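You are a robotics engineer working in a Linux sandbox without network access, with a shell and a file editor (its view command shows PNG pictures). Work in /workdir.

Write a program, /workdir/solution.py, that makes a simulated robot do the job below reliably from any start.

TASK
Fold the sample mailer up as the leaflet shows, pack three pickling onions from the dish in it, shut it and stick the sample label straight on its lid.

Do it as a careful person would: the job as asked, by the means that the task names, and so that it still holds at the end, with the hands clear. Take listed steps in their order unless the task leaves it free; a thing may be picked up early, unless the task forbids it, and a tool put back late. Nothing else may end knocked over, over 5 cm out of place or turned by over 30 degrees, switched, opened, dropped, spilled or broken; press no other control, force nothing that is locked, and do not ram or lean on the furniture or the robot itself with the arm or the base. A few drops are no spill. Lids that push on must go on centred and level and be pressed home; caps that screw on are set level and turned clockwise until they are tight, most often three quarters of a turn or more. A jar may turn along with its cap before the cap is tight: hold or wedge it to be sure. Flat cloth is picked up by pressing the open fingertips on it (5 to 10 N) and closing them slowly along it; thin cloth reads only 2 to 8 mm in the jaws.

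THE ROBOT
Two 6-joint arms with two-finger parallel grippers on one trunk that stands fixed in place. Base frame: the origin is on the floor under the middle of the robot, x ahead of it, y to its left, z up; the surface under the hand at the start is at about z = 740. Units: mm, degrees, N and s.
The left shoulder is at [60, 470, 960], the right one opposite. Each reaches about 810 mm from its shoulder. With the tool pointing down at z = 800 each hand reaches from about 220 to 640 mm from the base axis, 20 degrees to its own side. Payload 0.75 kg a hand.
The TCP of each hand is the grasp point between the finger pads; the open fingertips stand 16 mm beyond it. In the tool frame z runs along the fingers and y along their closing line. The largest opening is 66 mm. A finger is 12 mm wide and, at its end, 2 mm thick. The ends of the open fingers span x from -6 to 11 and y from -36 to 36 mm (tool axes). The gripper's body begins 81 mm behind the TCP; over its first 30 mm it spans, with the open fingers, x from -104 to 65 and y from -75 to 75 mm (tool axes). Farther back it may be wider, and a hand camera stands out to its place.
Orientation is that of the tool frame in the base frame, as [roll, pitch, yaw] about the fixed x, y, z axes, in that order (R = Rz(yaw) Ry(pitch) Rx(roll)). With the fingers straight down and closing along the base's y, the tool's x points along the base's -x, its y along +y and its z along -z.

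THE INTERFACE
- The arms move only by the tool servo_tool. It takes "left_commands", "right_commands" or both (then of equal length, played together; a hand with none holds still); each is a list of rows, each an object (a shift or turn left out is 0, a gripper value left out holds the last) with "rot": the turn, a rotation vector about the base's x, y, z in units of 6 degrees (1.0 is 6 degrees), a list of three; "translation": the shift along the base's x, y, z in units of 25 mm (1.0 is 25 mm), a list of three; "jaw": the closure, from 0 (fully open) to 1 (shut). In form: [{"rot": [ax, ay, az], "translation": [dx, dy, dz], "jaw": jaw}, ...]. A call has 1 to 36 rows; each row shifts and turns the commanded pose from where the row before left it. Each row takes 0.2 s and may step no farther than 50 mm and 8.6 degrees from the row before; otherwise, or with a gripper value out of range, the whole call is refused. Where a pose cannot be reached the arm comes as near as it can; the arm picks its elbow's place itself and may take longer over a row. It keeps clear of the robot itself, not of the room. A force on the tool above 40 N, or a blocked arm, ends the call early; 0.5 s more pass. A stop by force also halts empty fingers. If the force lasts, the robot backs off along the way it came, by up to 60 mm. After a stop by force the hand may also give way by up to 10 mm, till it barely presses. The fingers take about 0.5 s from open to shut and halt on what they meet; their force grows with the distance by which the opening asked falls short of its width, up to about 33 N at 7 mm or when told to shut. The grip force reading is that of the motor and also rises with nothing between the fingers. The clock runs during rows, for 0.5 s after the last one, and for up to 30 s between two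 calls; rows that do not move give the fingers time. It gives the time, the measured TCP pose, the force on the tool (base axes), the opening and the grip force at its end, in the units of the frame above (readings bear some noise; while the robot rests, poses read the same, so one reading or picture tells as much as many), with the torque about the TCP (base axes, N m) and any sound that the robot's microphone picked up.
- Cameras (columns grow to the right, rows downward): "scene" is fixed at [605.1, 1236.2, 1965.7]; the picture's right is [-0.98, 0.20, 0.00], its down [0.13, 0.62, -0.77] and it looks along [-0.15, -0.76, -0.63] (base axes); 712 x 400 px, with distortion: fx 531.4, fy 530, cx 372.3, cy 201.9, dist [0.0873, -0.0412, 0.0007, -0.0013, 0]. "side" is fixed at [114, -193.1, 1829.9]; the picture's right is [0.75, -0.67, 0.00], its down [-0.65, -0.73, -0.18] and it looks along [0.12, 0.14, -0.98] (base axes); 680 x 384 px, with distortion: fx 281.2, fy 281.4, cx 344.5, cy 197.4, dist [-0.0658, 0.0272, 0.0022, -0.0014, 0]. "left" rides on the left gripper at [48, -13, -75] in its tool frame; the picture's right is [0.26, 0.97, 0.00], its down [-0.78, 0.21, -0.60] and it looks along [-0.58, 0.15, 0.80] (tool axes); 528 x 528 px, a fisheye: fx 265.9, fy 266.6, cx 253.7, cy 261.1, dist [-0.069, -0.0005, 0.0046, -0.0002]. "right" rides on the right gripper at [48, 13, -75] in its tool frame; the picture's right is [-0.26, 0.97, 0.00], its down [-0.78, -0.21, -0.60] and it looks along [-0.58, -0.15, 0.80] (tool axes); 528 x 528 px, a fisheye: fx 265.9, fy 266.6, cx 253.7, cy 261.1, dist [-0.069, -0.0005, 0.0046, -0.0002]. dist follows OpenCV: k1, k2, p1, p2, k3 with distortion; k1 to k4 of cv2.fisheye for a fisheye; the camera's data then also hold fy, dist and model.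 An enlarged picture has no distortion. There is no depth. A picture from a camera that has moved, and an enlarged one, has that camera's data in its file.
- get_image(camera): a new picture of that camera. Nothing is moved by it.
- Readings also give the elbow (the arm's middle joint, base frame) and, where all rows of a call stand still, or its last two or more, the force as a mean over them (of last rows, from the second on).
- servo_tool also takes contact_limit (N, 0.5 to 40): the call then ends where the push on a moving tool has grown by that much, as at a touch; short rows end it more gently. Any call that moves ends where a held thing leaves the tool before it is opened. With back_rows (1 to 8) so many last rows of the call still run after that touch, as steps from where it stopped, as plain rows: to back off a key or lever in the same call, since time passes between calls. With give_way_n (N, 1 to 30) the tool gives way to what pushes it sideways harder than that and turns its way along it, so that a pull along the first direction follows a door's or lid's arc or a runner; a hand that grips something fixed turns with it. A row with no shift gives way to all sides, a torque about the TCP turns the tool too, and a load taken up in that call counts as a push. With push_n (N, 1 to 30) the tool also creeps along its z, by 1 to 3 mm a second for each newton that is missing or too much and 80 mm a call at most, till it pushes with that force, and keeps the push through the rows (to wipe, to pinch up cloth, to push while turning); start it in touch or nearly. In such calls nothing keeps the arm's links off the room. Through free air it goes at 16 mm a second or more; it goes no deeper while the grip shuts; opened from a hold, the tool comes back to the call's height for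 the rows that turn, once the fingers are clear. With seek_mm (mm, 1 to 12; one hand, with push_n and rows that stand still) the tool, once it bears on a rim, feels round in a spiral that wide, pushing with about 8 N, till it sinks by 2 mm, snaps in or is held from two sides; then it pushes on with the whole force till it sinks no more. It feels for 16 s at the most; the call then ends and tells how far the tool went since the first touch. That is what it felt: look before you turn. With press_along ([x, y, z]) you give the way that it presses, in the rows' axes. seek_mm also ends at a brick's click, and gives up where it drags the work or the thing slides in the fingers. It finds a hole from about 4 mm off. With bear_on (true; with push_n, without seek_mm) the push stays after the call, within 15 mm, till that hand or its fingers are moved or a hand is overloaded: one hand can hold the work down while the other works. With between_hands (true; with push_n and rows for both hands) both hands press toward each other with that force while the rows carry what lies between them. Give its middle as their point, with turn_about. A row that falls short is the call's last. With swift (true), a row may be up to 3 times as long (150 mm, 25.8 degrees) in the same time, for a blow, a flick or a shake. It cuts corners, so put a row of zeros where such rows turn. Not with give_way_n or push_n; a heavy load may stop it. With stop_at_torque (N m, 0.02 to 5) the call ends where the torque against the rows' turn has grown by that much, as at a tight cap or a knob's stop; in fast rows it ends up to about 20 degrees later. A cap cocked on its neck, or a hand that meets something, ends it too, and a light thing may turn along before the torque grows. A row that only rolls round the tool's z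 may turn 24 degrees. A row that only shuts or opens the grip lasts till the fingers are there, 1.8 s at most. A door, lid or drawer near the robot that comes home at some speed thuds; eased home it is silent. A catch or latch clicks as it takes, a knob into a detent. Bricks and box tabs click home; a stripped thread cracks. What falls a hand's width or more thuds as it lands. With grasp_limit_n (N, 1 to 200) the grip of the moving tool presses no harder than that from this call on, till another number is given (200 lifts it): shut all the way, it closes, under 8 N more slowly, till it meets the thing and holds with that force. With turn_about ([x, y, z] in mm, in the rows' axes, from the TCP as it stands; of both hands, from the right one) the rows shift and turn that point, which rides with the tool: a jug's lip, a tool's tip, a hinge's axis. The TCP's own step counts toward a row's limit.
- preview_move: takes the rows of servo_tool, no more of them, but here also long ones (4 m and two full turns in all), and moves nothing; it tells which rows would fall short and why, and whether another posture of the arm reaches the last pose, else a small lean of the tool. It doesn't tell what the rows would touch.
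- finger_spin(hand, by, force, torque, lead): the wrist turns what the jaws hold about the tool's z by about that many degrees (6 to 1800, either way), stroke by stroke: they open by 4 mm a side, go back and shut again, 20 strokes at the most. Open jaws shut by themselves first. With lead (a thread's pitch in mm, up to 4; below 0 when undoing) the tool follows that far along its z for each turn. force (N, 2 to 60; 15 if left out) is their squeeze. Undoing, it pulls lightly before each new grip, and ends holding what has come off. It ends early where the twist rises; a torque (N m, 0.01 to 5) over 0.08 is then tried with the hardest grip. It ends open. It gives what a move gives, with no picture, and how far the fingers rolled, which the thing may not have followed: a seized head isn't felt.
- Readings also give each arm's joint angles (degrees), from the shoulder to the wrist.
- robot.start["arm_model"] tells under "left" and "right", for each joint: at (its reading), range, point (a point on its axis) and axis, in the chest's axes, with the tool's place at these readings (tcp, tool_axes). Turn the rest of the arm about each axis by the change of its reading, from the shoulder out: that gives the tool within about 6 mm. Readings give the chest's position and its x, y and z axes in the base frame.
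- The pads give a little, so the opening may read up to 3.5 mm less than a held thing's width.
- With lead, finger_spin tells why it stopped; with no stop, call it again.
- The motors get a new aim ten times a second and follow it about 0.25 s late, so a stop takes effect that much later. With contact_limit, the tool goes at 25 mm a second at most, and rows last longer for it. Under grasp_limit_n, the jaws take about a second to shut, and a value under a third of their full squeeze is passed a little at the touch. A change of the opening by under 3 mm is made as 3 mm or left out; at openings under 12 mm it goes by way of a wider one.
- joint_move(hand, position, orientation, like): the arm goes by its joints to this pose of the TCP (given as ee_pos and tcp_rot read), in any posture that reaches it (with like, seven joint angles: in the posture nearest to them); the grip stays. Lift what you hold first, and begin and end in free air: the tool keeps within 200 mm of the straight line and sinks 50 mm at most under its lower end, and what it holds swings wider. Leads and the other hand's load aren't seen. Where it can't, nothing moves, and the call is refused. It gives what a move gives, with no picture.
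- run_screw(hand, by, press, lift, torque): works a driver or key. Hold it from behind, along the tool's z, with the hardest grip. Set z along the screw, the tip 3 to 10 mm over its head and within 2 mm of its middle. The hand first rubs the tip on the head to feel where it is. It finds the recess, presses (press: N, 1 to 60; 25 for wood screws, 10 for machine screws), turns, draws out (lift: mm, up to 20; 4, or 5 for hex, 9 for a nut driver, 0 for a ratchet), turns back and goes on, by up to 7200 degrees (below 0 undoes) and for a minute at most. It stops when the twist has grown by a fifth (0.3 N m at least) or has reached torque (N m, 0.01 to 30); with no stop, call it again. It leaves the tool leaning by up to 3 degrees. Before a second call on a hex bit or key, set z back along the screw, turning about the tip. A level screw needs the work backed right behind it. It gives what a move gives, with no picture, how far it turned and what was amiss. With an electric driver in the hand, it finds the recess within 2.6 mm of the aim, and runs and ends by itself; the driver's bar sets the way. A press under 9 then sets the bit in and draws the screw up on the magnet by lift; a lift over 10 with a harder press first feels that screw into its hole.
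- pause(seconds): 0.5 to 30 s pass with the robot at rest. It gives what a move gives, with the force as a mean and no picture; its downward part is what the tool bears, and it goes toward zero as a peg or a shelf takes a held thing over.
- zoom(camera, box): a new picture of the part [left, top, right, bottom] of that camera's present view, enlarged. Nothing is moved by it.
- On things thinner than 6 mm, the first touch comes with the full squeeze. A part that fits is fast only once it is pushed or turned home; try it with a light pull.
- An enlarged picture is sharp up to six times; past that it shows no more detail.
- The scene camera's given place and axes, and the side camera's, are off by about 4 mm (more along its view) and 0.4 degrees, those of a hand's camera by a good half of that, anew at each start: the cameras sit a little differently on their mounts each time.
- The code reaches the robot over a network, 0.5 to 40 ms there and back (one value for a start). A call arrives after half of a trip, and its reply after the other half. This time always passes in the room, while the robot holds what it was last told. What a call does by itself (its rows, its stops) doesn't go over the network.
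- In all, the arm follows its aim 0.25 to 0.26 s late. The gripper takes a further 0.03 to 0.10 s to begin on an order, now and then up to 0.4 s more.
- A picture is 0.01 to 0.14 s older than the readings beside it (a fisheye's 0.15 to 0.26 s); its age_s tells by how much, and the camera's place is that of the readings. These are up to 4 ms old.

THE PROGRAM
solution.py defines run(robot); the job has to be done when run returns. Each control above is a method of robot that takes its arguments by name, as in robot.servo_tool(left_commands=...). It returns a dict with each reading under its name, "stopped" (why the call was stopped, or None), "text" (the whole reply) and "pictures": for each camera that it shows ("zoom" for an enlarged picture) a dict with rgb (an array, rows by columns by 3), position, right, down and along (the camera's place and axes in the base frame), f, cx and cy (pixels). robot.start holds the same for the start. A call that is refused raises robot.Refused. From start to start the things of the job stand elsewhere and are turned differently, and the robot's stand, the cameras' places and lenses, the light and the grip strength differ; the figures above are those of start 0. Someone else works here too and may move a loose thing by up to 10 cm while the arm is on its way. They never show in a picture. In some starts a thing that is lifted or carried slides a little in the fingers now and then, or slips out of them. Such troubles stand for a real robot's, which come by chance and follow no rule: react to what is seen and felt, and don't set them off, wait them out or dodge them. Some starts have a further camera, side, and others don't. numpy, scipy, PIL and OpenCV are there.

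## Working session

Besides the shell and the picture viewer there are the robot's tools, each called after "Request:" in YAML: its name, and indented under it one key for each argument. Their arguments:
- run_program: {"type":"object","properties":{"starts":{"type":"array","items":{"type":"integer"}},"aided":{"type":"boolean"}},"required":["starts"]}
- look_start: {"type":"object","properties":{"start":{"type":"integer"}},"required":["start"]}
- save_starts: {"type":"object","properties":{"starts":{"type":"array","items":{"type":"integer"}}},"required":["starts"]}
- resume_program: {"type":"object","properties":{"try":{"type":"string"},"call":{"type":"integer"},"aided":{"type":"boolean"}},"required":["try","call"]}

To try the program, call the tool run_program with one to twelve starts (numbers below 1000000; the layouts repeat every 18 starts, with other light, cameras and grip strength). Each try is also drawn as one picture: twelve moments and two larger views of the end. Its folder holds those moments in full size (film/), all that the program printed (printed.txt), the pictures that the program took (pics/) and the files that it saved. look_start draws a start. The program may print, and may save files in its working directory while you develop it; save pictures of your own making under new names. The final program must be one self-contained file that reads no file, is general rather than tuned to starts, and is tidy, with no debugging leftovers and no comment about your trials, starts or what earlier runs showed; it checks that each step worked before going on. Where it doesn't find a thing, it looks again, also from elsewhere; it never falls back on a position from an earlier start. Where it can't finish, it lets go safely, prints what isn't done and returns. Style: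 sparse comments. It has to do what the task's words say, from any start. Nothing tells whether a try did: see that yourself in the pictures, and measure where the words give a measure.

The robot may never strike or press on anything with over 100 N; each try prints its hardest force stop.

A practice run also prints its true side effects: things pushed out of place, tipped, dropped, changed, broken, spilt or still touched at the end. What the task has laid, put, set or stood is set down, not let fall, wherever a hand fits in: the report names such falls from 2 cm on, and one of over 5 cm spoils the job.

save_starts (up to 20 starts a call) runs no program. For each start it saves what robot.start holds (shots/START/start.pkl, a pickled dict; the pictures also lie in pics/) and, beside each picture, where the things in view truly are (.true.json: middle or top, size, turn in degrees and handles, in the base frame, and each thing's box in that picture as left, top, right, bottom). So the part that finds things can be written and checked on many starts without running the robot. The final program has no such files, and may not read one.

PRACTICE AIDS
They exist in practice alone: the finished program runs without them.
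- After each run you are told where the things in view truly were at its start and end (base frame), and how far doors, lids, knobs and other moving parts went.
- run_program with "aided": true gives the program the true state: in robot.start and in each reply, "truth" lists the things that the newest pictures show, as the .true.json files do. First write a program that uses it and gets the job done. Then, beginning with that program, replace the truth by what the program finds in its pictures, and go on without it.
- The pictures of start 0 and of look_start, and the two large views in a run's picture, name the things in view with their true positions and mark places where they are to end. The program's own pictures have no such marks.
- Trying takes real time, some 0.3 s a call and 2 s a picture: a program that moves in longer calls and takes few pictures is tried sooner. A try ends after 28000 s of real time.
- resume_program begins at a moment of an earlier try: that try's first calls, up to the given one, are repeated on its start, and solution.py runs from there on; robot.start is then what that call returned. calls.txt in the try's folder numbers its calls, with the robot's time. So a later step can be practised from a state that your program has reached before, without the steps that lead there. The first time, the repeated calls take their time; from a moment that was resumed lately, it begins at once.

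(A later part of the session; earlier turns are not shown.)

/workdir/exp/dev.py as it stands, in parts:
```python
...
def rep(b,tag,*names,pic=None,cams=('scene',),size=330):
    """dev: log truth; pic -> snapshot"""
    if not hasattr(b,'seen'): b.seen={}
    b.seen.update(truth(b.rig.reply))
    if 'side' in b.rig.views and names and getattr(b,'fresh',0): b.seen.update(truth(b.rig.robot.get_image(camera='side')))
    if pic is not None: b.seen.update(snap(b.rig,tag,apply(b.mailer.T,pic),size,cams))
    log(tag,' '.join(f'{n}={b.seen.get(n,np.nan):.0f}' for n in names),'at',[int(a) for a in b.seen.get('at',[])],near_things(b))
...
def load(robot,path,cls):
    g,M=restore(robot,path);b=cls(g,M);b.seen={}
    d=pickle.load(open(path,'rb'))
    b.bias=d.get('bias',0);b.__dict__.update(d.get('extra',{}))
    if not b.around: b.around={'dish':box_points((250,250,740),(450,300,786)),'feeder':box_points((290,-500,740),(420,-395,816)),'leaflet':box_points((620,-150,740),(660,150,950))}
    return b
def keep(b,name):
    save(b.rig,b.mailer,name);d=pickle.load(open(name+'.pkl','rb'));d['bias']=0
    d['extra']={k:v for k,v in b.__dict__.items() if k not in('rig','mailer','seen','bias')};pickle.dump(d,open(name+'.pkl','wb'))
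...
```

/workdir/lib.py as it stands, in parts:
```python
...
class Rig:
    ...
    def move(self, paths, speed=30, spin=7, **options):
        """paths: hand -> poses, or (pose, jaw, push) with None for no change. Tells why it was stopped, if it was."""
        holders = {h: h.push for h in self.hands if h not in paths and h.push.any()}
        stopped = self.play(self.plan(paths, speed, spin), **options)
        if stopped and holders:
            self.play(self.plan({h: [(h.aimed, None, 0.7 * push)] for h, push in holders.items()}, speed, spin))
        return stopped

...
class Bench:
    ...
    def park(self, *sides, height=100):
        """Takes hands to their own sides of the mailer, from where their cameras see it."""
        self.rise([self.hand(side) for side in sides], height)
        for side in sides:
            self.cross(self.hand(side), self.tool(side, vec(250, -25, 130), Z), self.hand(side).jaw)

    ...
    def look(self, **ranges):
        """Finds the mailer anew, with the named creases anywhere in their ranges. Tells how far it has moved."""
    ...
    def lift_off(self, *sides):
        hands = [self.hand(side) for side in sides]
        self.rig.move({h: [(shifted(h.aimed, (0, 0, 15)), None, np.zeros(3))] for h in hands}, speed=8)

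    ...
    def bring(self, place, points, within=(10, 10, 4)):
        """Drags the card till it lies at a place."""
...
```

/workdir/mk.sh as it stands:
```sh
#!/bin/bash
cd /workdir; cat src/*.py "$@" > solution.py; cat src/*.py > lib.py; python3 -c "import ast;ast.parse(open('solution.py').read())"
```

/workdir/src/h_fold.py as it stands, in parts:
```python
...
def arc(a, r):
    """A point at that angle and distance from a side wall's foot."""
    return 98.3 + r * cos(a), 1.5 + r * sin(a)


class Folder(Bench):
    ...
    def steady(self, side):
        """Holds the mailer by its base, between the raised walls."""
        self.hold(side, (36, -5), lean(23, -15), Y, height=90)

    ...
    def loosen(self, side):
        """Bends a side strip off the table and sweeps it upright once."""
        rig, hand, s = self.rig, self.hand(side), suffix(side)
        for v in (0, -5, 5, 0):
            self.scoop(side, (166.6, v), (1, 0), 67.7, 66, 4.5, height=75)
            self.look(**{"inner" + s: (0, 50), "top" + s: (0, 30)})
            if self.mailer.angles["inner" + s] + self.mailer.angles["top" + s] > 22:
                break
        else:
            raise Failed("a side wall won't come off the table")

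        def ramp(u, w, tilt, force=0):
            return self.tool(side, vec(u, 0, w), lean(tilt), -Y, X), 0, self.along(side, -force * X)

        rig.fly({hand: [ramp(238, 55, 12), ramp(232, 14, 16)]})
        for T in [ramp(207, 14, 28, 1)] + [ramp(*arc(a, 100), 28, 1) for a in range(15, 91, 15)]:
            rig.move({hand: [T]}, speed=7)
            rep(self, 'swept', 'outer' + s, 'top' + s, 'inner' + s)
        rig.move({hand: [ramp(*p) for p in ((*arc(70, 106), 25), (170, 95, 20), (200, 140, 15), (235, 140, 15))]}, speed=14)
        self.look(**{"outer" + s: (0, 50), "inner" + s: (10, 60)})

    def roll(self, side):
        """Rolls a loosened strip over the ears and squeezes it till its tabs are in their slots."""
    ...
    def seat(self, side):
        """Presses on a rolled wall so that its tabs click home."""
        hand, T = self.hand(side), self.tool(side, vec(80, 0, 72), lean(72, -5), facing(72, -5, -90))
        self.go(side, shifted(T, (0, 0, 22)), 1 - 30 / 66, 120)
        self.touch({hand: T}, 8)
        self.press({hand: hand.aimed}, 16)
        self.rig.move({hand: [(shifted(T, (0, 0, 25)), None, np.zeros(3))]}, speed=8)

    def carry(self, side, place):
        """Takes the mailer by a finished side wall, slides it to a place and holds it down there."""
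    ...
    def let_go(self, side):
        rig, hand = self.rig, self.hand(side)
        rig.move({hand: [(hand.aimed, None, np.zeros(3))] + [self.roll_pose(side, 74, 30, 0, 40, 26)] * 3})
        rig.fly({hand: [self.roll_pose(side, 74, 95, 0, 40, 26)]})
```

```bash
cd /workdir; cat src/a_head.py src/c_model.py src/e_arm.py src/f_rig.py
```

```text
"""Fold the sample mailer, pack three onions in it, shut it and label it."""
import re
from functools import partial

import cv2
import numpy as np
from scipy import ndimage
from scipy.optimize import least_squares
from scipy.sparse.csgraph import dijkstra
from scipy.spatial.transform import Rotation, Slerp

TABLE = 740.0
X, Y, Z = np.eye(3)


class Failed(Exception):
    pass


class OutOfReach(Failed):
    pass


def vec(*a):
    return np.array(a, float)


def unit(v):
    v = np.asarray(v, float)
    return v / np.linalg.norm(v)


def turn(axis, degrees):
    return Rotation.from_rotvec(unit(axis) * np.radians(degrees)).as_matrix()


def rotvec(R):
    return np.degrees(Rotation.from_matrix(R).as_rotvec())


def from_rotvec(v):
    return Rotation.from_rotvec(np.radians(v)).as_matrix()


def pose(R=np.eye(3), p=(0, 0, 0)):
    T = np.eye(4)
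    T[:3, :3], T[:3, 3] = R, p
    return T


def apply(T, P):
    return np.asarray(P, float) @ T[:3, :3].T + T[:3, 3]


def inv(T):
    return pose(T[:3, :3].T, -T[:3, :3].T @ T[:3, 3])


def wrap(a):
    return (a + 180) % 360 - 180


def sin(a):
    return np.sin(np.radians(a))


def cos(a):
    return np.cos(np.radians(a))


def aim(z, x):
    """Tool axes with the fingers along z and the camera's side toward x."""
    z = unit(z)
    x = unit(x - np.dot(x, z) * z)
    return np.column_stack([x, np.cross(z, x), z])


CARD = 3.0


def blank_panels():
    """Panels of the flat blank: parent, a point on the crease, the way out, outline."""
    def both(half):
        return half + [(-u, v) for u, v in half[::-1]]

    notch = [(10 * cos(a), -121.4 + 10 * sin(a)) for a in (0, 30, 60, 89)]
    panels = {
        "base": (None, (0, 0), (0, 1), both([(98.3, -56.5), (98.3, 56.5)])),
        "front": ("base", (0, -56.5), (0, -1), both(notch[::-1] + [(95, -121.4), (95, -56.5)])),
        "back": ("base", (0, 56.5), (0, 1), both([(95, 56.5), (95, 121.4)])),
        "lid": ("back", (0, 121.4), (0, 1), both([(87.3, 121.4), (87.3, 231.2)])),
        "tuck": ("lid", (0, 231.2), (0, 1), both(
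            [(82.3, 231.2), (82.3, 268), (80.3, 277), (76, 283), (70, 287.5), (62, 289.3)])),
    }
    ear = [(95, 58.8), (143.5, 58.8), (147, 62), (147, 103), (123.5, 117.6), (95, 119)]
    wing = [(87.3, 123), (101.7, 126.7), (113.3, 133.7), (123.3, 143), (135, 156.3),
            (142.5, 170), (142.5, 203.5), (87.3, 223.3)]
    for s, side in ((1, "R"), (-1, "L")):
        for name, parent, u, outline in (
                ("outer", "base", 98.3, [(98.3, -57.7), (163.2, -57.7), (163.2, 57.7), (98.3, 57.7)]),
                ("top", "outer" + side, 163.2, [(163.2, -54), (170.1, -53.6), (170.1, 53.6), (163.2, 54)]),
                ("inner", "top" + side, 170.1, [(170.1, -53.6), (234.3, -50.7), (234.3, 50.7), (170.1, 53.6)]),
                ("backear", "back", 95, ear),
                ("frontear", "front", 95, [(a, -b) for a, b in ear[::-1]]),
                ("wing", "lid", 87.3, wing)):
            panels[name + side] = (parent, (s * u, 0), (s, 0), [(s * a, b) for a, b in outline[::s]])
    return panels


PANELS = blank_panels()
CREASES = list(PANELS)[1:]


def hinge(at, out, angle):
    c, s, d, p = cos(angle), sin(angle), vec(*out, 0), vec(*at, 0)
    R = np.eye(3) + (c - 1) * (np.outer(d, d) + np.outer(Z, Z)) + s * (np.outer(Z, d) - np.outer(d, Z))
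    return pose(R, p - R @ p)


def panel_frames(angles):
    """Where each panel lies in the mailer's frame (u right, v back, w up). "tilt" lifts all before the back wall."""
    tilt = angles.get("tilt", 0)
    frames = {"base": pose(p=(0, 0, CARD / 2)) @ hinge((0, 56.5), (0, -1), tilt)}
    for name in CREASES:
        parent, at, out, _ = PANELS[name]
        frames[name] = frames[parent] @ hinge(at, out, angles.get(name, 0) + tilt * (name == "back"))
    return frames


def in_outline(name, q, margin=0.0):
    mask = OUTLINE_DEPTH[name]
    i = np.clip(np.rint(q[..., 1] + 130).astype(int), 0, mask.shape[0] - 1)
    j = np.clip(np.rint(q[..., 0] + 245).astype(int), 0, mask.shape[1] - 1)
    return mask[i, j] > margin


def outline_depth(outline):
    mask = np.zeros((430, 490), np.uint8)
    cv2.fillPoly(mask, [np.rint((np.array(outline) + (245, 130)) * 16).astype(np.int32)], 1, shift=4)
    return (ndimage.distance_transform_edt(mask) - ndimage.distance_transform_edt(1 - mask)).astype(np.float32)


OUTLINE_DEPTH = {name: outline_depth(p[3]) for name, p in PANELS.items()}


def edge_points(step=5.0):
    """Points along the panels' borders: panel, place, outward normal, and the panel beyond, if any."""
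    rows = []
    for k, (name, (parent, _, _, outline)) in enumerate(PANELS.items()):
        outline = np.array(outline, float)
        joined = [n for n, p in PANELS.items() if p[0] == name or n == parent]
        for a, b in zip(outline, np.roll(outline, -1, 0)):
            length = np.linalg.norm(b - a)
            if length < 4.5:
                continue
            n = vec(b[1] - a[1], a[0] - b[0]) / length
            count = max(1, int(length / step))
            for t in (np.arange(count) + 0.5) / count:
                p = a + t * (b - a)
                beyond = [list(PANELS).index(m) for m in joined if in_outline(m, p + 2 * n)]
                rows.append((k, *p, 0, *n, 0, beyond[0] if beyond else -1))
    rows = np.array(rows)
    return rows[:, 0].astype(int), rows[:, 1:4], rows[:, 4:7], rows[:, 7].astype(int)


EDGE_PANEL, EDGE_AT, EDGE_OUT, EDGE_BEYOND = edge_points()


JOINTS = (0, 1, 3, 4, 5, 6)
STIFFNESS = vec(1.3, 4.0, 4.5, 0.7, 2.6, 0.15)  # N m a degree


class FixedCamera:
    """A room camera's error of place and aim."""

    def __init__(self):
        self.errors, self.white = np.zeros(6), None
        self.spread = np.diag(np.repeat([5.0, 0.4], 3) ** 2)

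    def state(self):
        return None

    def camera(self, given, state):
        T = shifted(given, self.errors)
        return T, T[:3, 3], np.eye(6)


class Hand:
    """One arm: its readings, its last command, and the model of where it truly is."""

    def __init__(self, name, start):
        self.name, self.side = name, 1 if name == "left" else -1
        model = start["arm_model"][name]
        chest = vec(*start["chest position"])
        self.at = np.array(model["at"])[list(JOINTS)]
        self.range = np.array(model["range"])[list(JOINTS)]
        self.points = np.array(model["point"])[list(JOINTS)] + chest
        self.axes = np.array([unit(model["axis"][j]) for j in JOINTS])
        axes = Rotation.from_matrix(np.array(model["tool_axes"]).T).as_matrix()
        self.home = pose(axes, model["tcp"] + chest)
        self.update(start)
        self.jaw = 0.0
        # A joint rests short of its command: by its play in the way it last went, and by its sag.
        self.lag = vec(0.18, 0.7, 0.4, 0.16, 0.18, 0.12, 0.66, 0.53, 0.38, 0.38, 0.2, 0.7, 0.4)
        self.lag_spread = np.diag(np.r_[np.zeros(6), 0.03 + 0.12 * self.lag] ** 2)
        self.restart()
        # Joint offsets, then the shift and turn of the camera on its mount.
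        self.errors, self.white = np.zeros(12), None
        self.spread = np.diag(vec(0.6, 0.8, 0.8, 2.5, 2.5, 3.5, 2.5, 2.5, 2.5, 0.25, 0.25, 0.25) ** 2)
        self.local = np.zeros(6)

    def update(self, reply):
        n = self.name
        R = Rotation.from_euler("xyz", reply[n + "_tcp_rot"], degrees=True).as_matrix()
        self.read = pose(R, reply[n + "_ee_pos"])
        self.q = np.array(reply[n + "_joint angles"], float)[list(JOINTS)]
        self.force = vec(*reply[n + "_ft_force"])
        self.width = reply[n + "_gripper_width"]

    def restart(self):
        """At the start and after a stop, the command is the one that keeps the arm where it is."""
        self.goal, self.bend, self.lean, self.push = self.q.copy(), np.zeros(6), np.zeros(6), np.zeros(3)
        self.command = self.chain(self.q + self.lag_terms(self.q) @ self.lag)[0]
        self.lag_spread[:6, :6] += np.diag([2, 2, 3, 0.8, 0.5, 0.2]) ** 2

    def step(self, q, jaw, push):
        """The servo row that brings the arm to these joint angles, pushing with that force."""
        bend = self.deflection(q, push)
        self.lean = np.clip(self.lean + (q + bend - self.goal - self.bend) / 0.15, -1, 1)
        self.goal, self.bend, self.jaw, self.push = q, bend, jaw, push
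        d = difference(self.chain(q + bend + self.lag_terms(q) @ self.lag)[0], self.command)
        d /= max(1, np.linalg.norm(d[:3]) / 49, np.linalg.norm(d[3:]) / 8.5)
        self.command = shifted(self.command, d)
        return {"translation": (d[:3] / 25).tolist(), "rot": (d[3:] / 6).tolist(), "jaw": float(jaw)}

    def lag_terms(self, q):
        T, axes, points = self.chain(q)
        weight = T[:3, 3] - 120 * T[:3, 2]
        levers = ((1, (weight - points[1]) / 400), (2, (weight - points[2]) / 300),
                  (1, (points[2] - points[1]) / 300), (3, T[:3, 2]), (4, T[:3, 2]))
        A = np.hstack([np.diag(self.lean), np.zeros((6, 7))])
        for k, (j, lever) in enumerate(levers):
            A[j, 6 + k] = axes[j] @ np.cross(lever, Z)
        for j in (1, 2):
            A[j, 10 + j] = self.lean[j] * (abs(A[j, 5 + j]) - 1)
        return A

    def learn_lag(self, drift):
        """Refines the lag, and where the command really lies, from a hand at rest in free air."""
        J, P = self.jacobian(self.q)[1], self.lag_spread
        P[:3, :3] += np.eye(3) * drift ** 2
        H = np.hstack([-np.eye(6), J @ self.lag_terms(self.q)])
        H[3:, 3:6] = -self.read[:3, :3]
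        noise = J @ np.diag((0.25 + self.lag[:6] * (1 - np.abs(self.lean))) ** 2) @ J.T + 0.01 * np.eye(6)
        gain = P @ H.T @ np.linalg.inv(H @ P @ H.T + noise)
        step = gain @ (difference(self.command, self.read) - H[:, 6:] @ self.lag)
        self.lag_spread = P - gain @ H @ P
        self.lag = self.lag + step[6:]
        self.command = shifted(self.command, np.r_[step[:3], self.read[:3, :3] @ step[3:6]])

    def chain(self, q):
        """Tool pose, and each joint's axis and point, at these joint angles."""
        T, axes, points = np.eye(4), [], []
        turns = Rotation.from_rotvec(self.axes * np.radians(q - self.at)[:, None]).as_matrix()
        for R, a, p in zip(turns, self.axes, self.points):
            axes.append(T[:3, :3] @ a)
            points.append(apply(T, p))
            T = T @ pose(R, p - R @ p)
        return T @ self.home, np.array(axes), np.array(points)

    def jacobian(self, q):
        T, axes, points = self.chain(q)
        return T, np.vstack([np.radians(np.cross(axes, T[:3, 3] - points)).T, axes.T])

    def state(self):
        return self.q.copy(), self.read.copy()

    def corrected(self, q, read):
        return self.chain(q + self.errors[:6])[0] @ inv(self.chain(q)[0]) @ read

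    def camera(self, given, state):
        """True camera pose, the TCP, and how both change with each calibration error."""
        tool = self.corrected(*state)
        T = tool @ shifted(np.eye(4), self.errors[6:]) @ inv(state[1]) @ given
        J = self.jacobian(state[0] + self.errors[:6])[1]
        return T, tool[:3, 3], np.hstack([J, np.kron(np.eye(2), tool[:3, :3])])

    @property
    def T(self):
        """Where the tool truly is."""
        return shifted(self.corrected(self.q, self.read), self.local)

    @property
    def aimed(self):
        """Where the tool is meant to be."""
        return shifted(self.chain(self.goal + self.errors[:6])[0], self.local)

    def deflection(self, q, force):
        return np.degrees(self.jacobian(q)[1][:3].T @ force) / 1000 / STIFFNESS

    def solve(self, target, q, offset=0.0):
        """Joint angles near q that give this pose, and by how much they miss it."""
        scale = vec(1, 1, 1, 3, 3, 3)
        for _ in range(30):
            T, J = self.jacobian(q)
            e = difference(target, T) * scale
            if np.abs(e).max() < 0.05:
                break
            J = J * scale[:, None]
            step = np.linalg.solve(J.T @ J + 0.01 * np.eye(6), J.T @ e)
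            q = np.clip(q + step / max(1, np.abs(step).max() / 15), *(self.range.T + [[3], [-3]] + offset))
        return q, np.abs(e).max()

    def posture(self, target):
        """Joint angles for a pose, with the elbow up and the wrist bent down."""
        for roll in (0, 110, -110):
            q, miss = self.solve(shifted(target, -self.local), vec(40, 20, 80, 0, 70, roll), self.errors[:6])
            if miss < 1.5 and q[4] > 0:
                return q - self.errors[:6]
        raise OutOfReach(f"the {self.name} hand can't reach {np.round(target[:3, 3])}")

    def rows_between(self, a, b):
        poses = [self.chain(q)[0] for q in np.linspace(a, b, 7)]
        d = np.array([difference(A, B) for A, B in zip(poses, poses[1:])]) * 6
        return int(max(*np.linalg.norm(d[:, :3], axis=1) / 32, *np.linalg.norm(d[:, 3:], axis=1) / 7.5)) + 1

    def route(self, end, jaw, things):
        """Postures by way of which the gripper gets to `end` well clear of these points."""
        def room(q):
            return clearance(self.chain(q + self.errors[:6])[0], min(jaw, self.jaw), things)

        nodes = [self.goal, end]
        stops = [self.posture(pose(aim(-Z, -X), vec(1, self.side, 1) * at))[:3]
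                 for at in ((330, 260, 900), (290, 150, 900), (330, 330, 980), (300, 60, 960), (420, 300, 900))]
        for q in nodes[:2]:
            T = self.chain(q)[0]
            aside = [self.solve(shifted(T, d), q) for d in (45 * Z, 100 * Z, -60 * T[:3, 2], 70 * self.side * Y)]
            nodes += [p for p, miss in aside if miss < 1.5] + [np.r_[stop, q[3:]] for stop in stops]
        need = [min(25, room(q) - 2) for q in nodes[:2]] + [25] * len(nodes)
        cost = np.array([[3 + np.abs((a - b) * (1, 1, 1, 0.5, 0.5, 0.5)).max() for b in nodes] for a in nodes])
        checked = set()
        while True:
            towards, path = dijkstra(cost, indices=1, return_predecessors=True)[1], [0]
            while path[-1] != 1:
                path.append(towards[path[-1]])
            legs = {(min(leg), max(leg)) for leg in zip(path, path[1:])} - checked
            if not legs:
                return [nodes[k] for k in path[1:]]
            for i, j in legs:
                least = min(room(q) for q in np.linspace(nodes[i], nodes[j], 2 * self.rows_between(nodes[i], nodes[j]) + 1))
                cost[i, j] = cost[j, i] = cost[i, j] + 3 * max(0, min(need[i], need[j]) - least) ** 2 + 1e4 * (least <= 0)
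            checked |= legs


def hull(jaw):
    """The gripper as boxes in its tool frame: rail, camera, motor, wrist and three parts of the fingers."""
    half = 33 * (1 - jaw)
    return np.array([[(-25, -77, -112), (25, 77, -82)], [(40, -25, -100), (65, 25, -75)],
                     [(-104, -27, -150), (-30, 27, -105)], [(-35, -35, -235), (35, 35, -112)],
                     [(-27, -half - 38, -82), (31, half + 38, -45)], [(-20, -half - 25, -45), (24, half + 25, -15)],
                     [(-12, -half - 13, -15), (16, half + 13, 16)]], float)


def box_points(low, high, step=22):
    axes = [np.linspace(a, b, int((b - a) / step) + 2) for a, b in zip(low, high)]
    grid = np.stack(np.meshgrid(*axes), -1).reshape(-1, 3)
    return grid[np.any((grid == low) | (grid == high), 1)]


def clearance(T, jaw, points):
    """How near a gripper at this pose comes to the points or the table."""
    boxes = hull(jaw)
    q = apply(inv(T), points[np.linalg.norm(points - apply(T, -100 * Z), axis=1) < 200])[:, None]
    gaps = np.linalg.norm(np.maximum(np.maximum(boxes[:, 0] - q, q - boxes[:, 1]), 0), axis=2)
    return min(gaps.min(initial=50), T[2, 3] + (boxes * T[2, :3]).min(1).sum(1).min() - TABLE)


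def difference(A, B):
    return np.r_[A[:3, 3] - B[:3, 3], rotvec(A[:3, :3] @ B[:3, :3].T)]


def shifted(T, d):
    d = np.asarray(d, float)
    R = T[:3, :3] if len(d) == 3 else from_rotvec(d[3:]) @ T[:3, :3]
    return pose(R, T[:3, 3] + d[:3])


def between(A, B, t):
    return shifted(A, difference(B, A) * t)


class Rig:
    """Both arms and the cameras; poses given to it are true ones in the base frame."""

    def __init__(self, robot):
        self.robot = robot
        self.left, self.right = Hand("left", robot.start), Hand("right", robot.start)
        self.hands = (self.left, self.right)
        self.fixed = {n: View(p) for n, p in robot.start["pictures"].items() if n not in ("left", "right")}
        self.sources = {"left": self.left, "right": self.right, **{name: FixedCamera() for name in self.fixed}}
        self.reply = robot.start

    def take(self, reply):
        self.reply = reply
        heard(reply)
        for hand in self.hands:
            hand.update(reply)
        return reply

    def wait(self, seconds=0.5):
        self.take(self.robot.pause(seconds=seconds))

    def shot(self, camera, box=None):
        if box is None:
            picture = seen(self.robot.get_image(camera=camera))["pictures"][camera]
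        else:
            picture = seen(self.robot.zoom(camera=camera, box=[int(b) for b in box]))["pictures"]["zoom"]
        source = self.sources[camera]
        return Shot(picture, source, (0.8, 0.2) if source in self.hands else (0.3, 0.02))

    def close_ups(self, points, margin):
        """What each room camera shows of these points and that many mm around them."""
        shots = []
        for name, view in self.fixed.items():
            uv, size = view.project(points), view.rgb.shape[1::-1]
            pad = margin * view.f[0] / np.linalg.norm(points.mean(0) - view.T[:3, 3])
            low, high = np.clip([uv.min(0) - pad, uv.max(0) + pad], 0, size)
            if min(high - low) > 20:
                shots.append(self.shot(name, [*low, *high]))
        return shots

    def plan(self, paths, speed, spin):
        """Joint angles, jaw values and pushes, row by row, for paths played in step."""
        rows = {hand: [] for hand in paths}
        q = {h: h.goal + h.errors[:6] for h in paths}
        here = {h: (h.aimed, h.jaw, h.push) for h in paths}
        for k in range(max(len(path) for path in paths.values())):
            goal = {}
            for hand, path in paths.items():
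                step = path[min(k, len(path) - 1)]
                step = step if isinstance(step, tuple) else (step,)
                goal[hand] = [old if new is None else new for new, old in zip(step + (None, None), here[hand])]
            count = 1
            for hand in paths:
                d = difference(goal[hand][0], here[hand][0])
                count = max(count, np.linalg.norm(d[:3]) / speed, np.linalg.norm(d[3:]) / spin,
                            np.linalg.norm(goal[hand][2] - here[hand][2]) / 4)
            count = int(np.ceil(count - 1e-3))
            for hand in paths:
                (A, _, a), (B, jaw, b) = here[hand], goal[hand]
                for t in np.arange(1, count + 1) / count:
                    target = shifted(between(A, B, t), -hand.local)
                    q[hand], miss = hand.solve(target, q[hand], hand.errors[:6])
                    if miss > 1.5:
                        raise OutOfReach(f"the {hand.name} hand can't reach {np.round(target[:3, 3])} ({np.round(q[hand])})")
                    rows[hand].append((q[hand] - hand.errors[:6], jaw, a + (b - a) * t))
            here = goal
        return rows

    def play(self, rows, **options):
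        while count := min(36, len(next(iter(rows.values())))):
            commands = {hand.name + "_commands": [hand.step(*row) for row in path[:count]] for hand, path in rows.items()}
            stopped = self.take(self.robot.servo_tool(**commands, **options))["stopped"]
            if stopped:
                log("STOP", stopped[:70])
                rows = {h: rows.get(h) or [(h.goal, h.jaw, h.push)] * len(next(iter(rows.values()))) for h in self.hands}
                for hand in self.hands:
                    hand.restart()
                row = re.search(r"row (\d+).*held thing", stopped)
                if not row:
                    return stopped
                count = int(row[1]) - 1 if int(row[1]) > 1 else 0
            rows = {hand: path[count:] for hand, path in rows.items()}
        return None

    def move(self, paths, speed=30, spin=7, **options):
        """paths: hand -> poses, or (pose, jaw, push) with None for no change. Tells why it was stopped, if it was."""
        holders = {h: h.push for h in self.hands if h not in paths and h.push.any()}
        stopped = self.play(self.plan(paths, speed, spin), **options)
        if stopped and holders:
            self.play(self.plan({h: [(h.aimed, None, 0.7 * push)] for h, push in holders.items()}, speed, spin))
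        return stopped

    def swing(self, hand, postures, jaw):
        """Takes a hand through these joint angles, so that the wrist rolls the way it can."""
        rows = [(q, jaw, np.zeros(3)) for a, b in zip([hand.goal] + postures, postures)
                for q in np.linspace(a, b, hand.rows_between(a, b) + 1)[1:]]
        if stopped := self.play({hand: rows}):
            raise Failed(f"a hand met something on its way: {stopped}")

    def fly(self, paths, speed=30, spin=7, within=None):
        """A move through free air; with a tolerance, the hands are then trimmed to it."""
        rows = self.plan(paths, speed, spin)
        stopped = self.play({hand: path + path[-1:] for hand, path in rows.items()})
        for attempt in range(5):
            if stopped:
                raise Failed(f"a hand met something on its way: {stopped}")
            for hand in rows:
                hand.learn_lag(0.2 if attempt == 0 else 1.0)
            rows = {h: [(h.goal, h.jaw, h.push)] * 2 for h in rows
                    if within and attempt < 4 and np.linalg.norm(difference(h.aimed, h.T)[:3]) > within}
            if not rows:
                return
            for hand in rows:
                off = hand.goal - hand.q
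                hand.lean = np.where(np.abs(off) > 0.12, np.sign(off), hand.lean)
            stopped = self.play(rows)
```

```bash
cd /workdir; cat src/b_cam.py src/d_fit.py; cat dry.py
```

```text
class View:
    """A picture with its camera."""

    def __init__(self, picture):
        self.rgb = picture["rgb"]
        axes = np.column_stack([picture["right"], picture["down"], picture["along"]])
        self.T = pose(Rotation.from_matrix(axes).as_matrix(), picture["position"])
        self.f = vec(picture["f"], picture.get("fy", picture["f"]))
        self.c = vec(picture["cx"], picture["cy"])
        self.k = picture.get("dist")
        self.fisheye = picture.get("model") == "fisheye"

    def project(self, P, T=None):
        q = apply(inv(self.T if T is None else T), P)
        x, y, z = q[..., 0], q[..., 1], q[..., 2]
        k = self.k
        if self.fisheye:
            r = np.hypot(x, y) + 1e-9
            t = np.minimum(np.arctan2(r, z), 1.6)
            s = t * t
            g = t * (1 + s * (k[0] + s * (k[1] + s * (k[2] + s * k[3])))) / r
            u, v = x * g, y * g
        else:
            z = np.maximum(z, 1e-3)
            u, v = np.clip(x / z, -1.8, 1.8), np.clip(y / z, -1.8, 1.8)
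            if k is not None:
                s = u * u + v * v
                g = 1 + np.minimum(s, 2) * (k[0] + np.minimum(s, 2) * k[1])
                u, v = (u * g + 2 * k[2] * u * v + k[3] * (s + 2 * u * u),
                        v * g + k[2] * (s + 2 * v * v) + 2 * k[3] * u * v)
        return np.stack([u, v], -1) * self.f + self.c

    def rays(self, pixels, T=None):
        q = (np.asarray(pixels, float).reshape(-1, 2) - self.c) / self.f
        if self.fisheye:
            k, d = self.k, np.linalg.norm(q, axis=1) + 1e-9
            t = d.copy()
            for _ in range(12):
                s = t * t
                t = d / (1 + s * (k[0] + s * (k[1] + s * (k[2] + s * k[3]))))
            r = np.column_stack([q * (np.sin(t) / d)[:, None], np.cos(t)])
        else:
            if self.k is not None:
                q = cv2.undistortPoints(q[:, None], np.eye(3), np.array(self.k, float))[:, 0]
            r = np.column_stack([q, np.ones(len(q))])
            r /= np.linalg.norm(r, axis=1)[:, None]
        return r @ (self.T if T is None else T)[:3, :3].T

    def on_level(self, pixels, z):
        r, o = self.rays(pixels), self.T[:3, 3]
        return o + r * ((z - o[2]) / r[:, 2])[:, None]

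    def inside(self, uv, margin=3):
        h, w = self.rgb.shape[:2]
        ok = (uv[..., 0] > margin) & (uv[..., 0] < w - 1 - margin)
        ok &= (uv[..., 1] > margin) & (uv[..., 1] < h - 1 - margin)
        if self.fisheye:
            ok &= np.linalg.norm((uv - self.c) / self.f, axis=-1) < 0.98
        return ok


def sample(image, uv):
    uv = np.asarray(uv, np.float32)
    flat = uv.reshape(-1, uv.shape[-2], 2)
    out = cv2.remap(image, flat[..., 0], flat[..., 1], cv2.INTER_LINEAR)
    return out.reshape(uv.shape[:-1] + image.shape[2:])


class Shot(View):
    """A view prepared for finding card in it, with what is known of its camera's error."""

    def __init__(self, picture, source=None, sigma=(0.7, 0.2)):
        super().__init__(picture)
        self.given, self.source, self.sigma = self.T, source, np.repeat(sigma, 3)
        self.state = source.state() if source else None
        self.place()
        self.balance()

    def place(self):
        """Puts the camera where the calibration of its source says."""
        self.start, self.pivot, self.basis = self.given, self.given[:3, 3], None
        if self.source:
            self.start, self.pivot, self.basis = self.source.camera(self.given, self.state)
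        self.T, self.error = self.start, np.zeros(6)

    def table_colour(self):
        grid = np.mgrid[190:620:8, -480:480:8, TABLE:TABLE + 1].reshape(3, -1).T
        uv = self.project(grid)
        seen = sample(self.rgb, uv[None])[0][self.inside(uv)]
        if len(seen) < 30:
            seen = self.rgb[::8, ::8].reshape(-1, 3)
        return np.maximum(np.median(seen[seen[:, 2] >= np.percentile(seen[:, 2], 97) * 0.75], 0), 1)

    def balance(self):
        white = self.source.white if self.source and self.source.white is not None else self.table_colour()
        self.colour = c = cv2.GaussianBlur(self.rgb.astype(np.float32), (0, 0), 0.7) / np.float32(white)
        self.light = c.mean(2)
        self.warm = c[..., 0] - c[..., 2]
        soft = cv2.GaussianBlur(c, (0, 0), 0.8)
        self.ratio = 2 * (soft[..., 0] - soft[..., 2]) / (soft[..., 0] + soft[..., 2] + 0.08)
        self.card = np.clip((self.ratio - 0.2) / 0.16, 0, 1)
        self.clear = (1 - self.card) * np.clip((self.light - 0.33) / 0.12, 0, 1)

    def moved(self, error):
        R = from_rotvec(error[3:])
        return pose(R, self.pivot + error[:3] - R @ self.pivot) @ self.start


class Mailer:
    """Where the mailer stands and how far each crease is folded."""

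    def __init__(self, x, y, yaw, angles=None):
        self.place = vec(x, y, yaw)
        self.angles = dict.fromkeys(CREASES + ["tilt"], 0.0)
        self.angles.update(angles or {})

    def copy(self):
        return Mailer(*self.place, self.angles)

    @property
    def T(self):
        return pose(turn(Z, self.place[2]), (*self.place[:2], TABLE))

    def frames(self):
        T = self.T
        return np.array([T @ F for F in panel_frames(self.angles).values()])


def first_hit(frames, origin, points, skip):
    """For each line of sight, the nearest panel crossed and how far along (1 is at the point)."""
    near, which = np.full(len(points), np.inf), np.full(len(points), -1)
    for k, name in enumerate(PANELS):
        to_panel = inv(frames[k])
        o = apply(to_panel, origin)
        d = apply(to_panel, points) - o
        t = -o[2] / np.where(np.abs(d[:, 2]) < 1e-9, 1e-9, d[:, 2])
        hit = (t > 0) & (t < near) & (skip != k) & in_outline(name, o + d * t[:, None])
        near[hit], which[hit] = t[hit], k
    return near, which


def visible_edges(shot, frames):
    """Model edges in view: panel, point on it, pixel, pixel normal, whether on the outline."""
    eye = shot.T[:3, 3]
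    facing = np.einsum("ki,ki->k", frames[:, :3, 2], eye - frames[:, :3, 3])
    F = frames[EDGE_PANEL]
    local = EDGE_AT + np.outer(np.sign(facing)[EDGE_PANEL] * CARD / 2, Z)
    crease = EDGE_BEYOND >= 0
    local[crease] += EDGE_OUT[crease] * 1.0
    P = np.einsum("kij,kj->ki", F[:, :3, :3], local) + F[:, :3, 3]
    out = np.einsum("kij,kj->ki", F[:, :3, :3], EDGE_OUT)
    along = np.cross(F[:, :3, 2], out)
    uv = shot.project(P)
    t = shot.project(P + along * 0.5) - uv
    n = np.column_stack([t[:, 1], -t[:, 0]]) / (np.linalg.norm(t, axis=1)[:, None] + 1e-9)
    spread = np.einsum("ki,ki->k", n, shot.project(P + out) - uv)
    n *= np.sign(spread)[:, None]
    distance = np.linalg.norm(P - eye, axis=1)
    near, _ = first_hit(frames, eye, P - out * 2, EDGE_PANEL)
    ok = shot.inside(uv, 6) & ((1 - near) * distance < 4) & (np.abs(spread) > 0.1)
    ok &= np.abs(facing[EDGE_PANEL]) / distance > 0.12
    beside = eye + shot.rays(uv + n * 5) * distance[:, None]
    near, behind = first_hit(frames, eye, beside, EDGE_PANEL)
    near2, _ = first_hit(frames, eye, eye + shot.rays(uv + n * 2.5) * distance[:, None], EDGE_PANEL)
    outline = (behind < 0) & ~np.isfinite(near2)
    bent = np.einsum("ki,ki->k", F[:, :3, 2], frames[behind][:, :3, 2]) < 0.9
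    gap = np.abs(np.einsum("ki,ki->k", frames[behind][:, :3, 2], P - frames[behind][:, :3, 3]))
    inner = (behind >= 0) & ((gap > 7) | (crease & bent & (behind == EDGE_BEYOND)))
    outline &= ~crease | (np.einsum("ki,ki->k", F[:, :3, 2], frames[EDGE_BEYOND][:, :3, 2]) < 0.9)
    ok &= outline | inner
    return EDGE_PANEL[ok], local[ok], uv[ok], n[ok], outline[ok]


def find_edges(shot, uv, n, outline, reach):
    """How far along each normal the edge shows in the picture, and how surely."""
    d = np.arange(-reach - 7, reach + 8)
    side = np.column_stack([-n[:, 1], n[:, 0]])
    line = uv[:, None] + n[:, None] * d[None, :, None]
    valid = shot.inside(line, 1)
    stack = np.dstack([shot.card, shot.clear, shot.warm, np.log(shot.colour[..., 0] + 0.05)])
    profile = sum(sample(stack, line + side[:, None] * k) for k in (-1.5, 0, 1.5)) / 3
    card, clear, warm, red = np.moveaxis(profile, -1, 0)

    def window(a, first, last):
        return sum(np.roll(a, -k, 1) for k in range(first, last + 1)) / (last - first + 1)

    fall = (np.roll(warm, 1, 1) - np.roll(warm, -1, 1)) / (window(warm, -4, -2).clip(0.03) + 0.02)
    rim = window(card * valid, -4, -2) * window(clear * valid, 3, 5) * np.clip(fall, 0, 1) / 0.4
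    step = np.abs(np.roll(red, 1, 1) - np.roll(red, -1, 1))
    fold = window(card * valid, -5, -2) * window(card * valid, 2, 5) * np.clip(step / 0.16, 0, 1.5) * 0.7
    score = np.where(outline[:, None], rim, fold)[:, 6:-6]
    d = d[6:-6]
    best = np.argmax(np.minimum(score[:, 1:-1], 1) * (1 - 0.5 * (d[1:-1] / (reach + 1.0)) ** 2)
                     + 0.01 * score[:, 1:-1], 1) + 1
    k = np.arange(len(uv))
    for _ in range(2):
        best = np.clip(best + np.argmax([score[k, best + j] for j in (-1, 0, 1)], 0) - 1, 1, len(d) - 2)
    a, b, c = score[k, best - 1], score[k, best], score[k, best + 1]
    shift = np.clip(0.5 * (c - a) / np.maximum(2 * b - a - c, 1e-6), -0.5, 0.5)
    weight = np.clip((b - 0.25) / 0.35, 0, 1) * np.where(outline, 1, 0.5)
    return d[best] + shift, weight


def fit(mailer, shots, place_sigma=(5, 5, 2), free=None, reaches=(24, 14, 8, 4, 3), learn=False):
    """Moves the model and the cameras till the edges match. free: crease -> doubt in degrees."""
    free = free or {}
    names = list(free)
    count = 3 + len(names)
    prior = np.r_[mailer.place, [mailer.angles[c] for c in names], np.zeros(6 * len(shots))]
    sigma = np.concatenate([place_sigma, list(free.values())] + [s.sigma for s in shots])
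    spread = np.diag(sigma ** 2.0)
    bases = {}
    for i, shot in enumerate(shots):
        if shot.source:
            B = bases.setdefault(shot.source, np.zeros((len(sigma), shot.basis.shape[1])))
            B[count + 6 * i:count + 6 * i + 6] = shot.basis
    for source, B in bases.items():
        spread += B @ source.spread @ B.T
    stiffness = np.linalg.inv(spread)
    x = np.concatenate([prior[:count]] + [s.error for s in shots])

    def model(x):
        return Mailer(*x[:3], {**mailer.angles, **dict(zip(names, x[3:count]))})

    def world(frames, panel, local):
        F = frames[panel]
        return np.einsum("kij,kj->ki", F[:, :3, :3], local) + F[:, :3, 3]

    for reach in reaches:
        frames = model(x).frames()
        nudged = [model(x + 0.05 * e).frames() for e in np.eye(len(x))[:count]]
        rows = []
        for i, shot in enumerate(shots):
            mine = slice(count + 6 * i, count + 6 * i + 6)
            shot.T = shot.moved(x[mine])
            panel, local, uv, n, outline = visible_edges(shot, frames)
            shot.matches = None
            if not len(uv):
                continue
            d, w = find_edges(shot, uv, n, outline, reach)
            J = np.zeros((len(uv), len(x)))
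            for j in range(count):
                J[:, j] = np.sum(n * (shot.project(world(nudged[j], panel, local)) - uv), 1) / 0.05
            P = world(frames, panel, local)
            for j, e in enumerate(np.eye(6)):
                J[:, mine.start + j] = np.sum(n * (shot.project(P, shot.moved(x[mine] + 0.05 * e)) - uv), 1) / 0.05
            shot.matches = (uv, n, d, w, outline, panel)
            rows.append((J, d, w))
        if not rows:
            break
        J, d, w = (np.concatenate(a) for a in zip(*rows))
        step = np.zeros(len(x))
        for scale in (0.6, 0.4, 0.25, 0.25):
            scale = max(reach * scale, 1.0)
            W = w / (1 + ((d - J @ step) / scale) ** 2) ** 2 / (9 + 2 * scale ** 2)
            H = J.T @ (J * W[:, None]) + stiffness
            step = np.linalg.solve(H, J.T @ (W * d) + stiffness @ (prior - x))
        x = x + step
    found = model(x)
    found.doubt = dict(zip(["x", "y", "yaw"] + names, np.sqrt(np.diag(np.linalg.inv(H))))) if rows else {}
    found.support = float(np.sum(w * (np.abs(d - J @ step) < 1.5))) if rows else 0.0
    found.cost = float((x - prior) @ stiffness @ (x - prior))
    for i, shot in enumerate(shots):
        shot.error = x[count + 6 * i:count + 6 * i + 6]
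        shot.T = shot.moved(shot.error)
    if learn and rows:
        for source, B in bases.items():
            gain = source.spread @ B.T @ stiffness
            source.errors = source.errors + gain @ (x - prior)
            source.spread = source.spread - gain @ (spread - np.linalg.inv(H)) @ gain.T
    return found



def panel_grid(step):
    grid = np.mgrid[-240:240:step, -125:295:step, 0:1].reshape(3, -1).T.astype(float)
    return [grid[in_outline(name, grid, 2)] for name in PANELS]


PANEL_GRID = panel_grid(16)


def search(mailer, shots, reach, turns):
    """The place, within reach of the present one, at which most of the model falls on card."""
    best = mailer.copy()
    points = np.vstack([apply(F, P) for F, P in zip(panel_frames(mailer.angles).values(), PANEL_GRID)])
    for step, span, yaws in ((20, reach, turns), (5, 15, np.arange(-6, 7, 2))):
        shifts = np.mgrid[-span:span + 1:step, -span:span + 1:step, 0:1].reshape(3, -1).T
        scores = []
        for yaw in yaws:
            P = apply(Mailer(*best.place + (0, 0, yaw)).T, points) + shifts[:, None]
            score = -0.01 * (np.linalg.norm(shifts, axis=1) + abs(yaw))
            for shot in shots:
                uv = shot.project(P)
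                score = score + np.sum(sample(shot.card - shot.clear, uv) * shot.inside(uv), 1)
            scores.append(score)
        i, j = np.unravel_index(np.argmax(scores), np.shape(scores))
        best.place = best.place + (*shifts[j, :2], yaws[i])
    return best


def agreement(mailer, shots, reach=2):
    """How well the pictures bear out the model: its outline filled, and its edges."""
    frames, total = mailer.frames(), 0.0
    for shot in shots:
        mask = np.zeros(shot.card.shape, np.uint8)
        for k, (_, _, _, outline) in enumerate(PANELS.values()):
            corners = np.c_[outline, np.zeros(len(outline))]
            rim = np.linspace(corners, np.roll(corners, -1, 0), 4, endpoint=False, axis=1).reshape(-1, 3)
            cv2.fillPoly(mask, [np.rint(shot.project(apply(frames[k], rim)) * 8).astype(np.int32)], 1, shift=3)
        scale = np.linalg.norm(shot.T[:3, 3] - frames[0][:3, 3]) / shot.f[0]
        total += np.sum((shot.card - shot.clear)[mask > 0]) * scale ** 2 / 60
        _, _, uv, n, outline = visible_edges(shot, frames)
        if len(uv):
            seen = sample(np.maximum(shot.card, shot.clear), np.stack([uv - 3 * n, uv + 3 * n])).min(0)
            total += np.sum(find_edges(shot, uv, n, outline, reach)[1] - 0.3 * seen * np.where(outline, 1, 0.5))
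    return total
"""kinematic dry run of solution.py: catches reach errors and logs clearances"""
import sys,os,traceback,pickle,numpy as np
sys.path.insert(0,'/workdir');import clr
os.makedirs('/tmp/dry',exist_ok=True);os.chdir('/tmp/dry')
import solution as S
S.LOG=sys.stdout;LIM=float(os.environ.get('LIM',6));B=[];LAST={}
def play(self,rows,**o):
    b=B[0];M=b.mailer;C=clr.cloud([M.angles]);C=(S.apply(M.T,C[0]),C[1]);worst={};notes=[]
    def note(k,d): worst[k]=min(worst.get(k,999),d)
    for h,p in rows.items():
        Q=np.array([h.goal]+[r[0] for r in p]);d=np.abs(np.diff(Q,axis=0)).max()
        if d>22 or np.abs(Q[:,4]).min()<14: notes.append(f'{h.name} step {d:.0f} q6 {np.abs(Q[:,4]).min():.0f}')
        if np.abs(Q[:,5]).max()>165: notes.append(f'{h.name} q7 {np.abs(Q[:,5]).max():.0f}')
    n=len(next(iter(rows.values())))
    for k in sorted(set(list(range(0,n,2))+[n-1])):
        for h,p in rows.items(): h.goal,h.jaw,h.push=p[k];h.q=h.goal.copy();h.read=h.chain(h.q)[0];h.width=66*(1-h.jaw)
        for h in self.hands:
            T=h.T;c=h.name[0]+':';A=S.apply(T,clr.body(h.width)[3]);Bd=S.apply(T,clr.body(h.width)[4])
            d,part,i=clr.dist(T,h.width,C[0],0,4)
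            if part: note(c+part+'-'+C[1][i],d-1.5)
            d,part,i=clr.dist(T,h.width,C[0],4)
            if part: note(c+'fing-'+C[1][i],d-1.5)
            note(c+'platform',np.maximum(A[:,0]-175,np.maximum(A[:,2]-850,805-A[:,2])).min());note(c+'table',Bd[:,2].min()-743)
            U=S.apply(S.inv(M.T),A);note(c+'feeder',np.maximum(320-U[:,0],U[:,2]-78).min());note(c+'onions',np.hypot(np.maximum(U[:,0]+302,0),U[:,2]-24).min()-23)
        note('hands',clr.dist(self.left.T,self.left.width,A[::2])[0]-15)
    bad=[f'{k} {d:.0f}' for k,d in worst.items() if d<min(LIM,LAST.get(k,99)-2)]+notes;LAST.clear();LAST.update(worst)
    if bad:
        st=[f for f in traceback.extract_stack() if f.filename.endswith('solution.py')]
        print('  !','>'.join(f.name for f in st[1:] if f.name not in('fly','move')),st[min(1,len(st)-1)].lineno,', '.join(bad))
S.Bench.look=lambda b,**k:b.mailer.angles.update({n:v for n,v in eval(os.environ.get("SYNC","{}")).items() if n in k}) or 0
S.Bench.bring=lambda b,p,*a:setattr(b.mailer,"place",np.array(p,float))
S.Rig.play=play;S.Rig.wait=lambda *a:None;S.Hand.learn_lag=lambda *a:None
S.Bench.touch=lambda self,goals,force,gap=6:(self.rig.move({h:[T] for h,T in goals.items()}),[0]*len(goals))[1]
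S.log=lambda *a:None;S.snap=lambda *a,**k:{};S.truth=lambda r:{};S.sync=lambda b:b.mailer.angles.update(eval(os.environ.get("SYNC","{}")));S.keep=lambda *a:None;S.ears=S.where=S.rep=lambda *a,**k:None
def load(robot,path,cls):
    g,M=S.restore(robot,path);g.reply={};b=cls(g,M);b.seen={};b.bias=0
    b.__dict__.update(pickle.load(open(path,'rb')).get('extra',{}));B.append(b);b.mailer.angles.update(eval(os.environ.get('ANG','{}')));return b
S.load=load;S.DRY=True
try: S.run(None)
except Exception as e:
    tb=traceback.extract_tb(sys.exc_info()[2]);print('FAIL',repr(e));[print('  ',f.lineno,f.line[:110]) for f in tb[1:4]+tb[-1:]]
```

```bash
cd /workdir; python3 - <<'E'
s=open('src/h_fold.py').read()
old=s[s.index("        for T in [ramp(207, 14, 28, 1)]"):s.index("        rig.move({hand: [ramp(*p) for p in ((*arc(70")]
new="""        rig.move({hand: [ramp(207, 14, 28, 1)] + [ramp(*arc(a, 100), 28, 1) for a in range(15, 91, 15)]}, speed=6)
        rep(self, 'swept', 'outer' + s, 'top' + s, 'inner' + s)
"""
s=s.replace(old,new);open('src/h_fold.py','w').write(s)
E
cat > exp/e28.py <<'E'

def run(robot):
    b=load(robot,'/workdir/runs/102_start7/s7.pkl',Folder);g=b.rig;L,R=g.hands;A=lambda n:b.mailer.angles[n]
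    b.bring((385,-42,-90),(150,-5))
    b.steady(1);b.loosen(-1);b.roll(-1);b.seat(-1);b.lift_off(1);b.park(1,-1);b.look(outerL=(70,100));keep(b,'s8')
    b.carry(-1,(405,55,-90));b.look()
    b.loosen(1);b.roll(1);b.let_go(-1);b.park(-1);b.seat(1);b.park(1);b.look(outerR=(70,100));keep(b,'s9')
    rep(b,'end','outerL','topL','innerL','outerR','topR','innerR','front','back',pic=(0,0,30),cams=('scene','side'))
E
./mk.sh exp/dev.py exp/e28.py; SYNC="dict(innerR=30,innerL=30)" LIM=4 python3 dry.py | grep -A5 '!\|FAIL' | head -40
```

```text
  ! steady>hold>land 1088 r:fing-frontearR -0
  ! loosen 1263 l:fing-innerL -3
  ! roll 1276 l:fing-innerL 1
  ! roll 1286 hands -11, l:fing-backearL 1
  ! roll 1289 l:fing-backearL -1
  ! seat 1298 l:fing-innerL -2
  ! carry 1307 l:fing-outerL -2
  ! carry 1309 l:fing-front 1, l:fing-topL 1
  ! loosen 1263 r:fing-innerR -3
  ! roll 1276 r:feeder 2, r:fing-innerR 1
  ! roll 1286 r:fing-backearR 3
  ! roll 1289 r:fing-backearR -1
  ! roll 1289 r:fing-frontearR -4
  ! seat 1298 r:fing-innerR -2
```

Request:
resume_program:
  try: "102_start7"
  call: 367
  aided: true

```text
start 7: the program ran to its end; ended at 734 s after 196 calls; force stops 0; side effects: none; picture: runs/103_start7/film.png
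truly, at the start (base frame, mm): sample mailer middle [338.0, -23.0, 741.0], turned -60.0 degrees; pickling onion middle [272.0, 278.0, 764.0], turned -90.0 degrees; sample mailer inside top [341.0, -21.0, 743.0], turned -60.0 degrees; pickling onion middle [348.0, 272.0, 765.0], turned -90.0 degrees; pickling onion middle [424.0, 277.0, 763.0], turned -90.0 degrees; sample label middle [338.0, -425.0, 815.0], turned -69.0 degrees; sample mailer front wall middle [261.0, -67.0, 741.0], turned to 0.0 degrees (shut 90.0, open 0.0); sample mailer right outer wall middle [403.0, -136.0, 741.0], turned to -0.0 degrees (shut 90.0, open 0.0); sample mailer right front ear middle [322.0, -170.0, 741.0], turned to -0.0 degrees (shut 90.0, open 0.0); dish middle [348.0, 277.0, 749.0], turned -90.0 degrees; sample mailer right wall top middle [421.0, -167.0, 741.0], turned to 0.0 degrees (shut 90.0, open 0.0); sample mailer left back ear middle [353.0, 125.0, 741.0], turned to 0.0 degrees (shut 90.0, open 0.0); sample mailer left lid wing middle [435.0, 162.0, 741.0], turned to 0.0 degrees (shut 90.0, open 0.0); sample mailer back wall middle [415.0, 22.0, 741.0], turned to -0.0 degrees (shut 90.0, open 0.0); sample mailer right back ear middle [473.0, -83.0, 741.0], turned to 0.0 degrees (shut 90.0, open 0.0); sample mailer right inner wall middle [439.0, -198.0, 741.0], turned to 0.0 degrees (shut 90.0, open 0.0)
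truly, at the end (base frame, mm): sample mailer middle [400.0, 60.0, 741.0], turned -89.0 degrees; pickling onion middle [272.0, 278.0, 764.0], turned -90.0 degrees; sample mailer inside top [404.0, 60.0, 743.0], turned -89.0 degrees; pickling onion middle [348.0, 272.0, 765.0], turned -90.0 degrees; pickling onion middle [424.0, 277.0, 763.0], turned -90.0 degrees; sample label middle [338.0, -425.0, 815.0], turned -69.0 degrees; sample mailer right wall top middle [402.0, -79.0, 795.0], turned to 52.9 degrees (shut 90.0, open 0.0); dish middle [348.0, 277.0, 749.0], turned -90.0 degrees; sample mailer right lid wing middle [459.0, -50.0, 862.0], turned to 8.2 degrees (shut 90.0, open 0.0); sample mailer left lid wing middle [459.0, 172.0, 862.0], turned to 0.8 degrees (shut 90.0, open 0.0); sample mailer right inner wall middle [402.0, -48.0, 809.0], turned to 57.6 degrees (shut 90.0, open 0.0); sample mailer left wall top middle [399.0, 155.0, 807.0], turned to 80.5 degrees (shut 90.0, open 0.0); sample mailer right outer wall middle [402.0, -59.0, 767.0], turned to 50.5 degrees (shut 90.0, open 0.0); sample mailer left outer wall middle [399.0, 158.0, 774.0], turned to 89.6 degrees (shut 90.0, open 0.0); sample mailer left front ear middle [368.0, 155.0, 773.0], turned to 89.5 degrees (shut 90.0, open 0.0); sample mailer right front ear middle [370.0, -36.0, 773.0], turned to 89.3 degrees (shut 90.0, open 0.0)
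truly, parts that move: sample mailer front wall turns from 90 (shut) to 0 (open) degrees: 0 at the start, 0 to 153.2 on the way, 90.2 at the end; sample mailer right outer wall turns from 90 (shut) to 0 (open) degrees: -0 at the start, -0.2 to 90.4 on the way, 50.5 at the end; sample mailer right front ear turns from 90 (shut) to 0 (open) degrees: -0 at the start, -46 to 163.8 on the way, 89.3 at the end; sample mailer right wall top turns from 90 (shut) to 0 (open) degrees: 0 at the start, 0 to 98 on the way, 52.9 at the end; sample mailer left back ear turns from 90 (shut) to 0 (open) degrees: 0 at the start, -35.6 to 150 on the way, 89.5 at the end; sample mailer left lid wing turns from 90 (shut) to 0 (open) degrees: 0 at the start, 0 to 1.1 on the way, 0.8 at the end; sample mailer back wall turns from 90 (shut) to 0 (open) degrees: -0 at the start, -0 to 92.5 on the way, 87.7 at the end; sample mailer right back ear turns from 90 (shut) to 0 (open) degrees: 0 at the start, -35.6 to 146.1 on the way, 84.7 at the end
```

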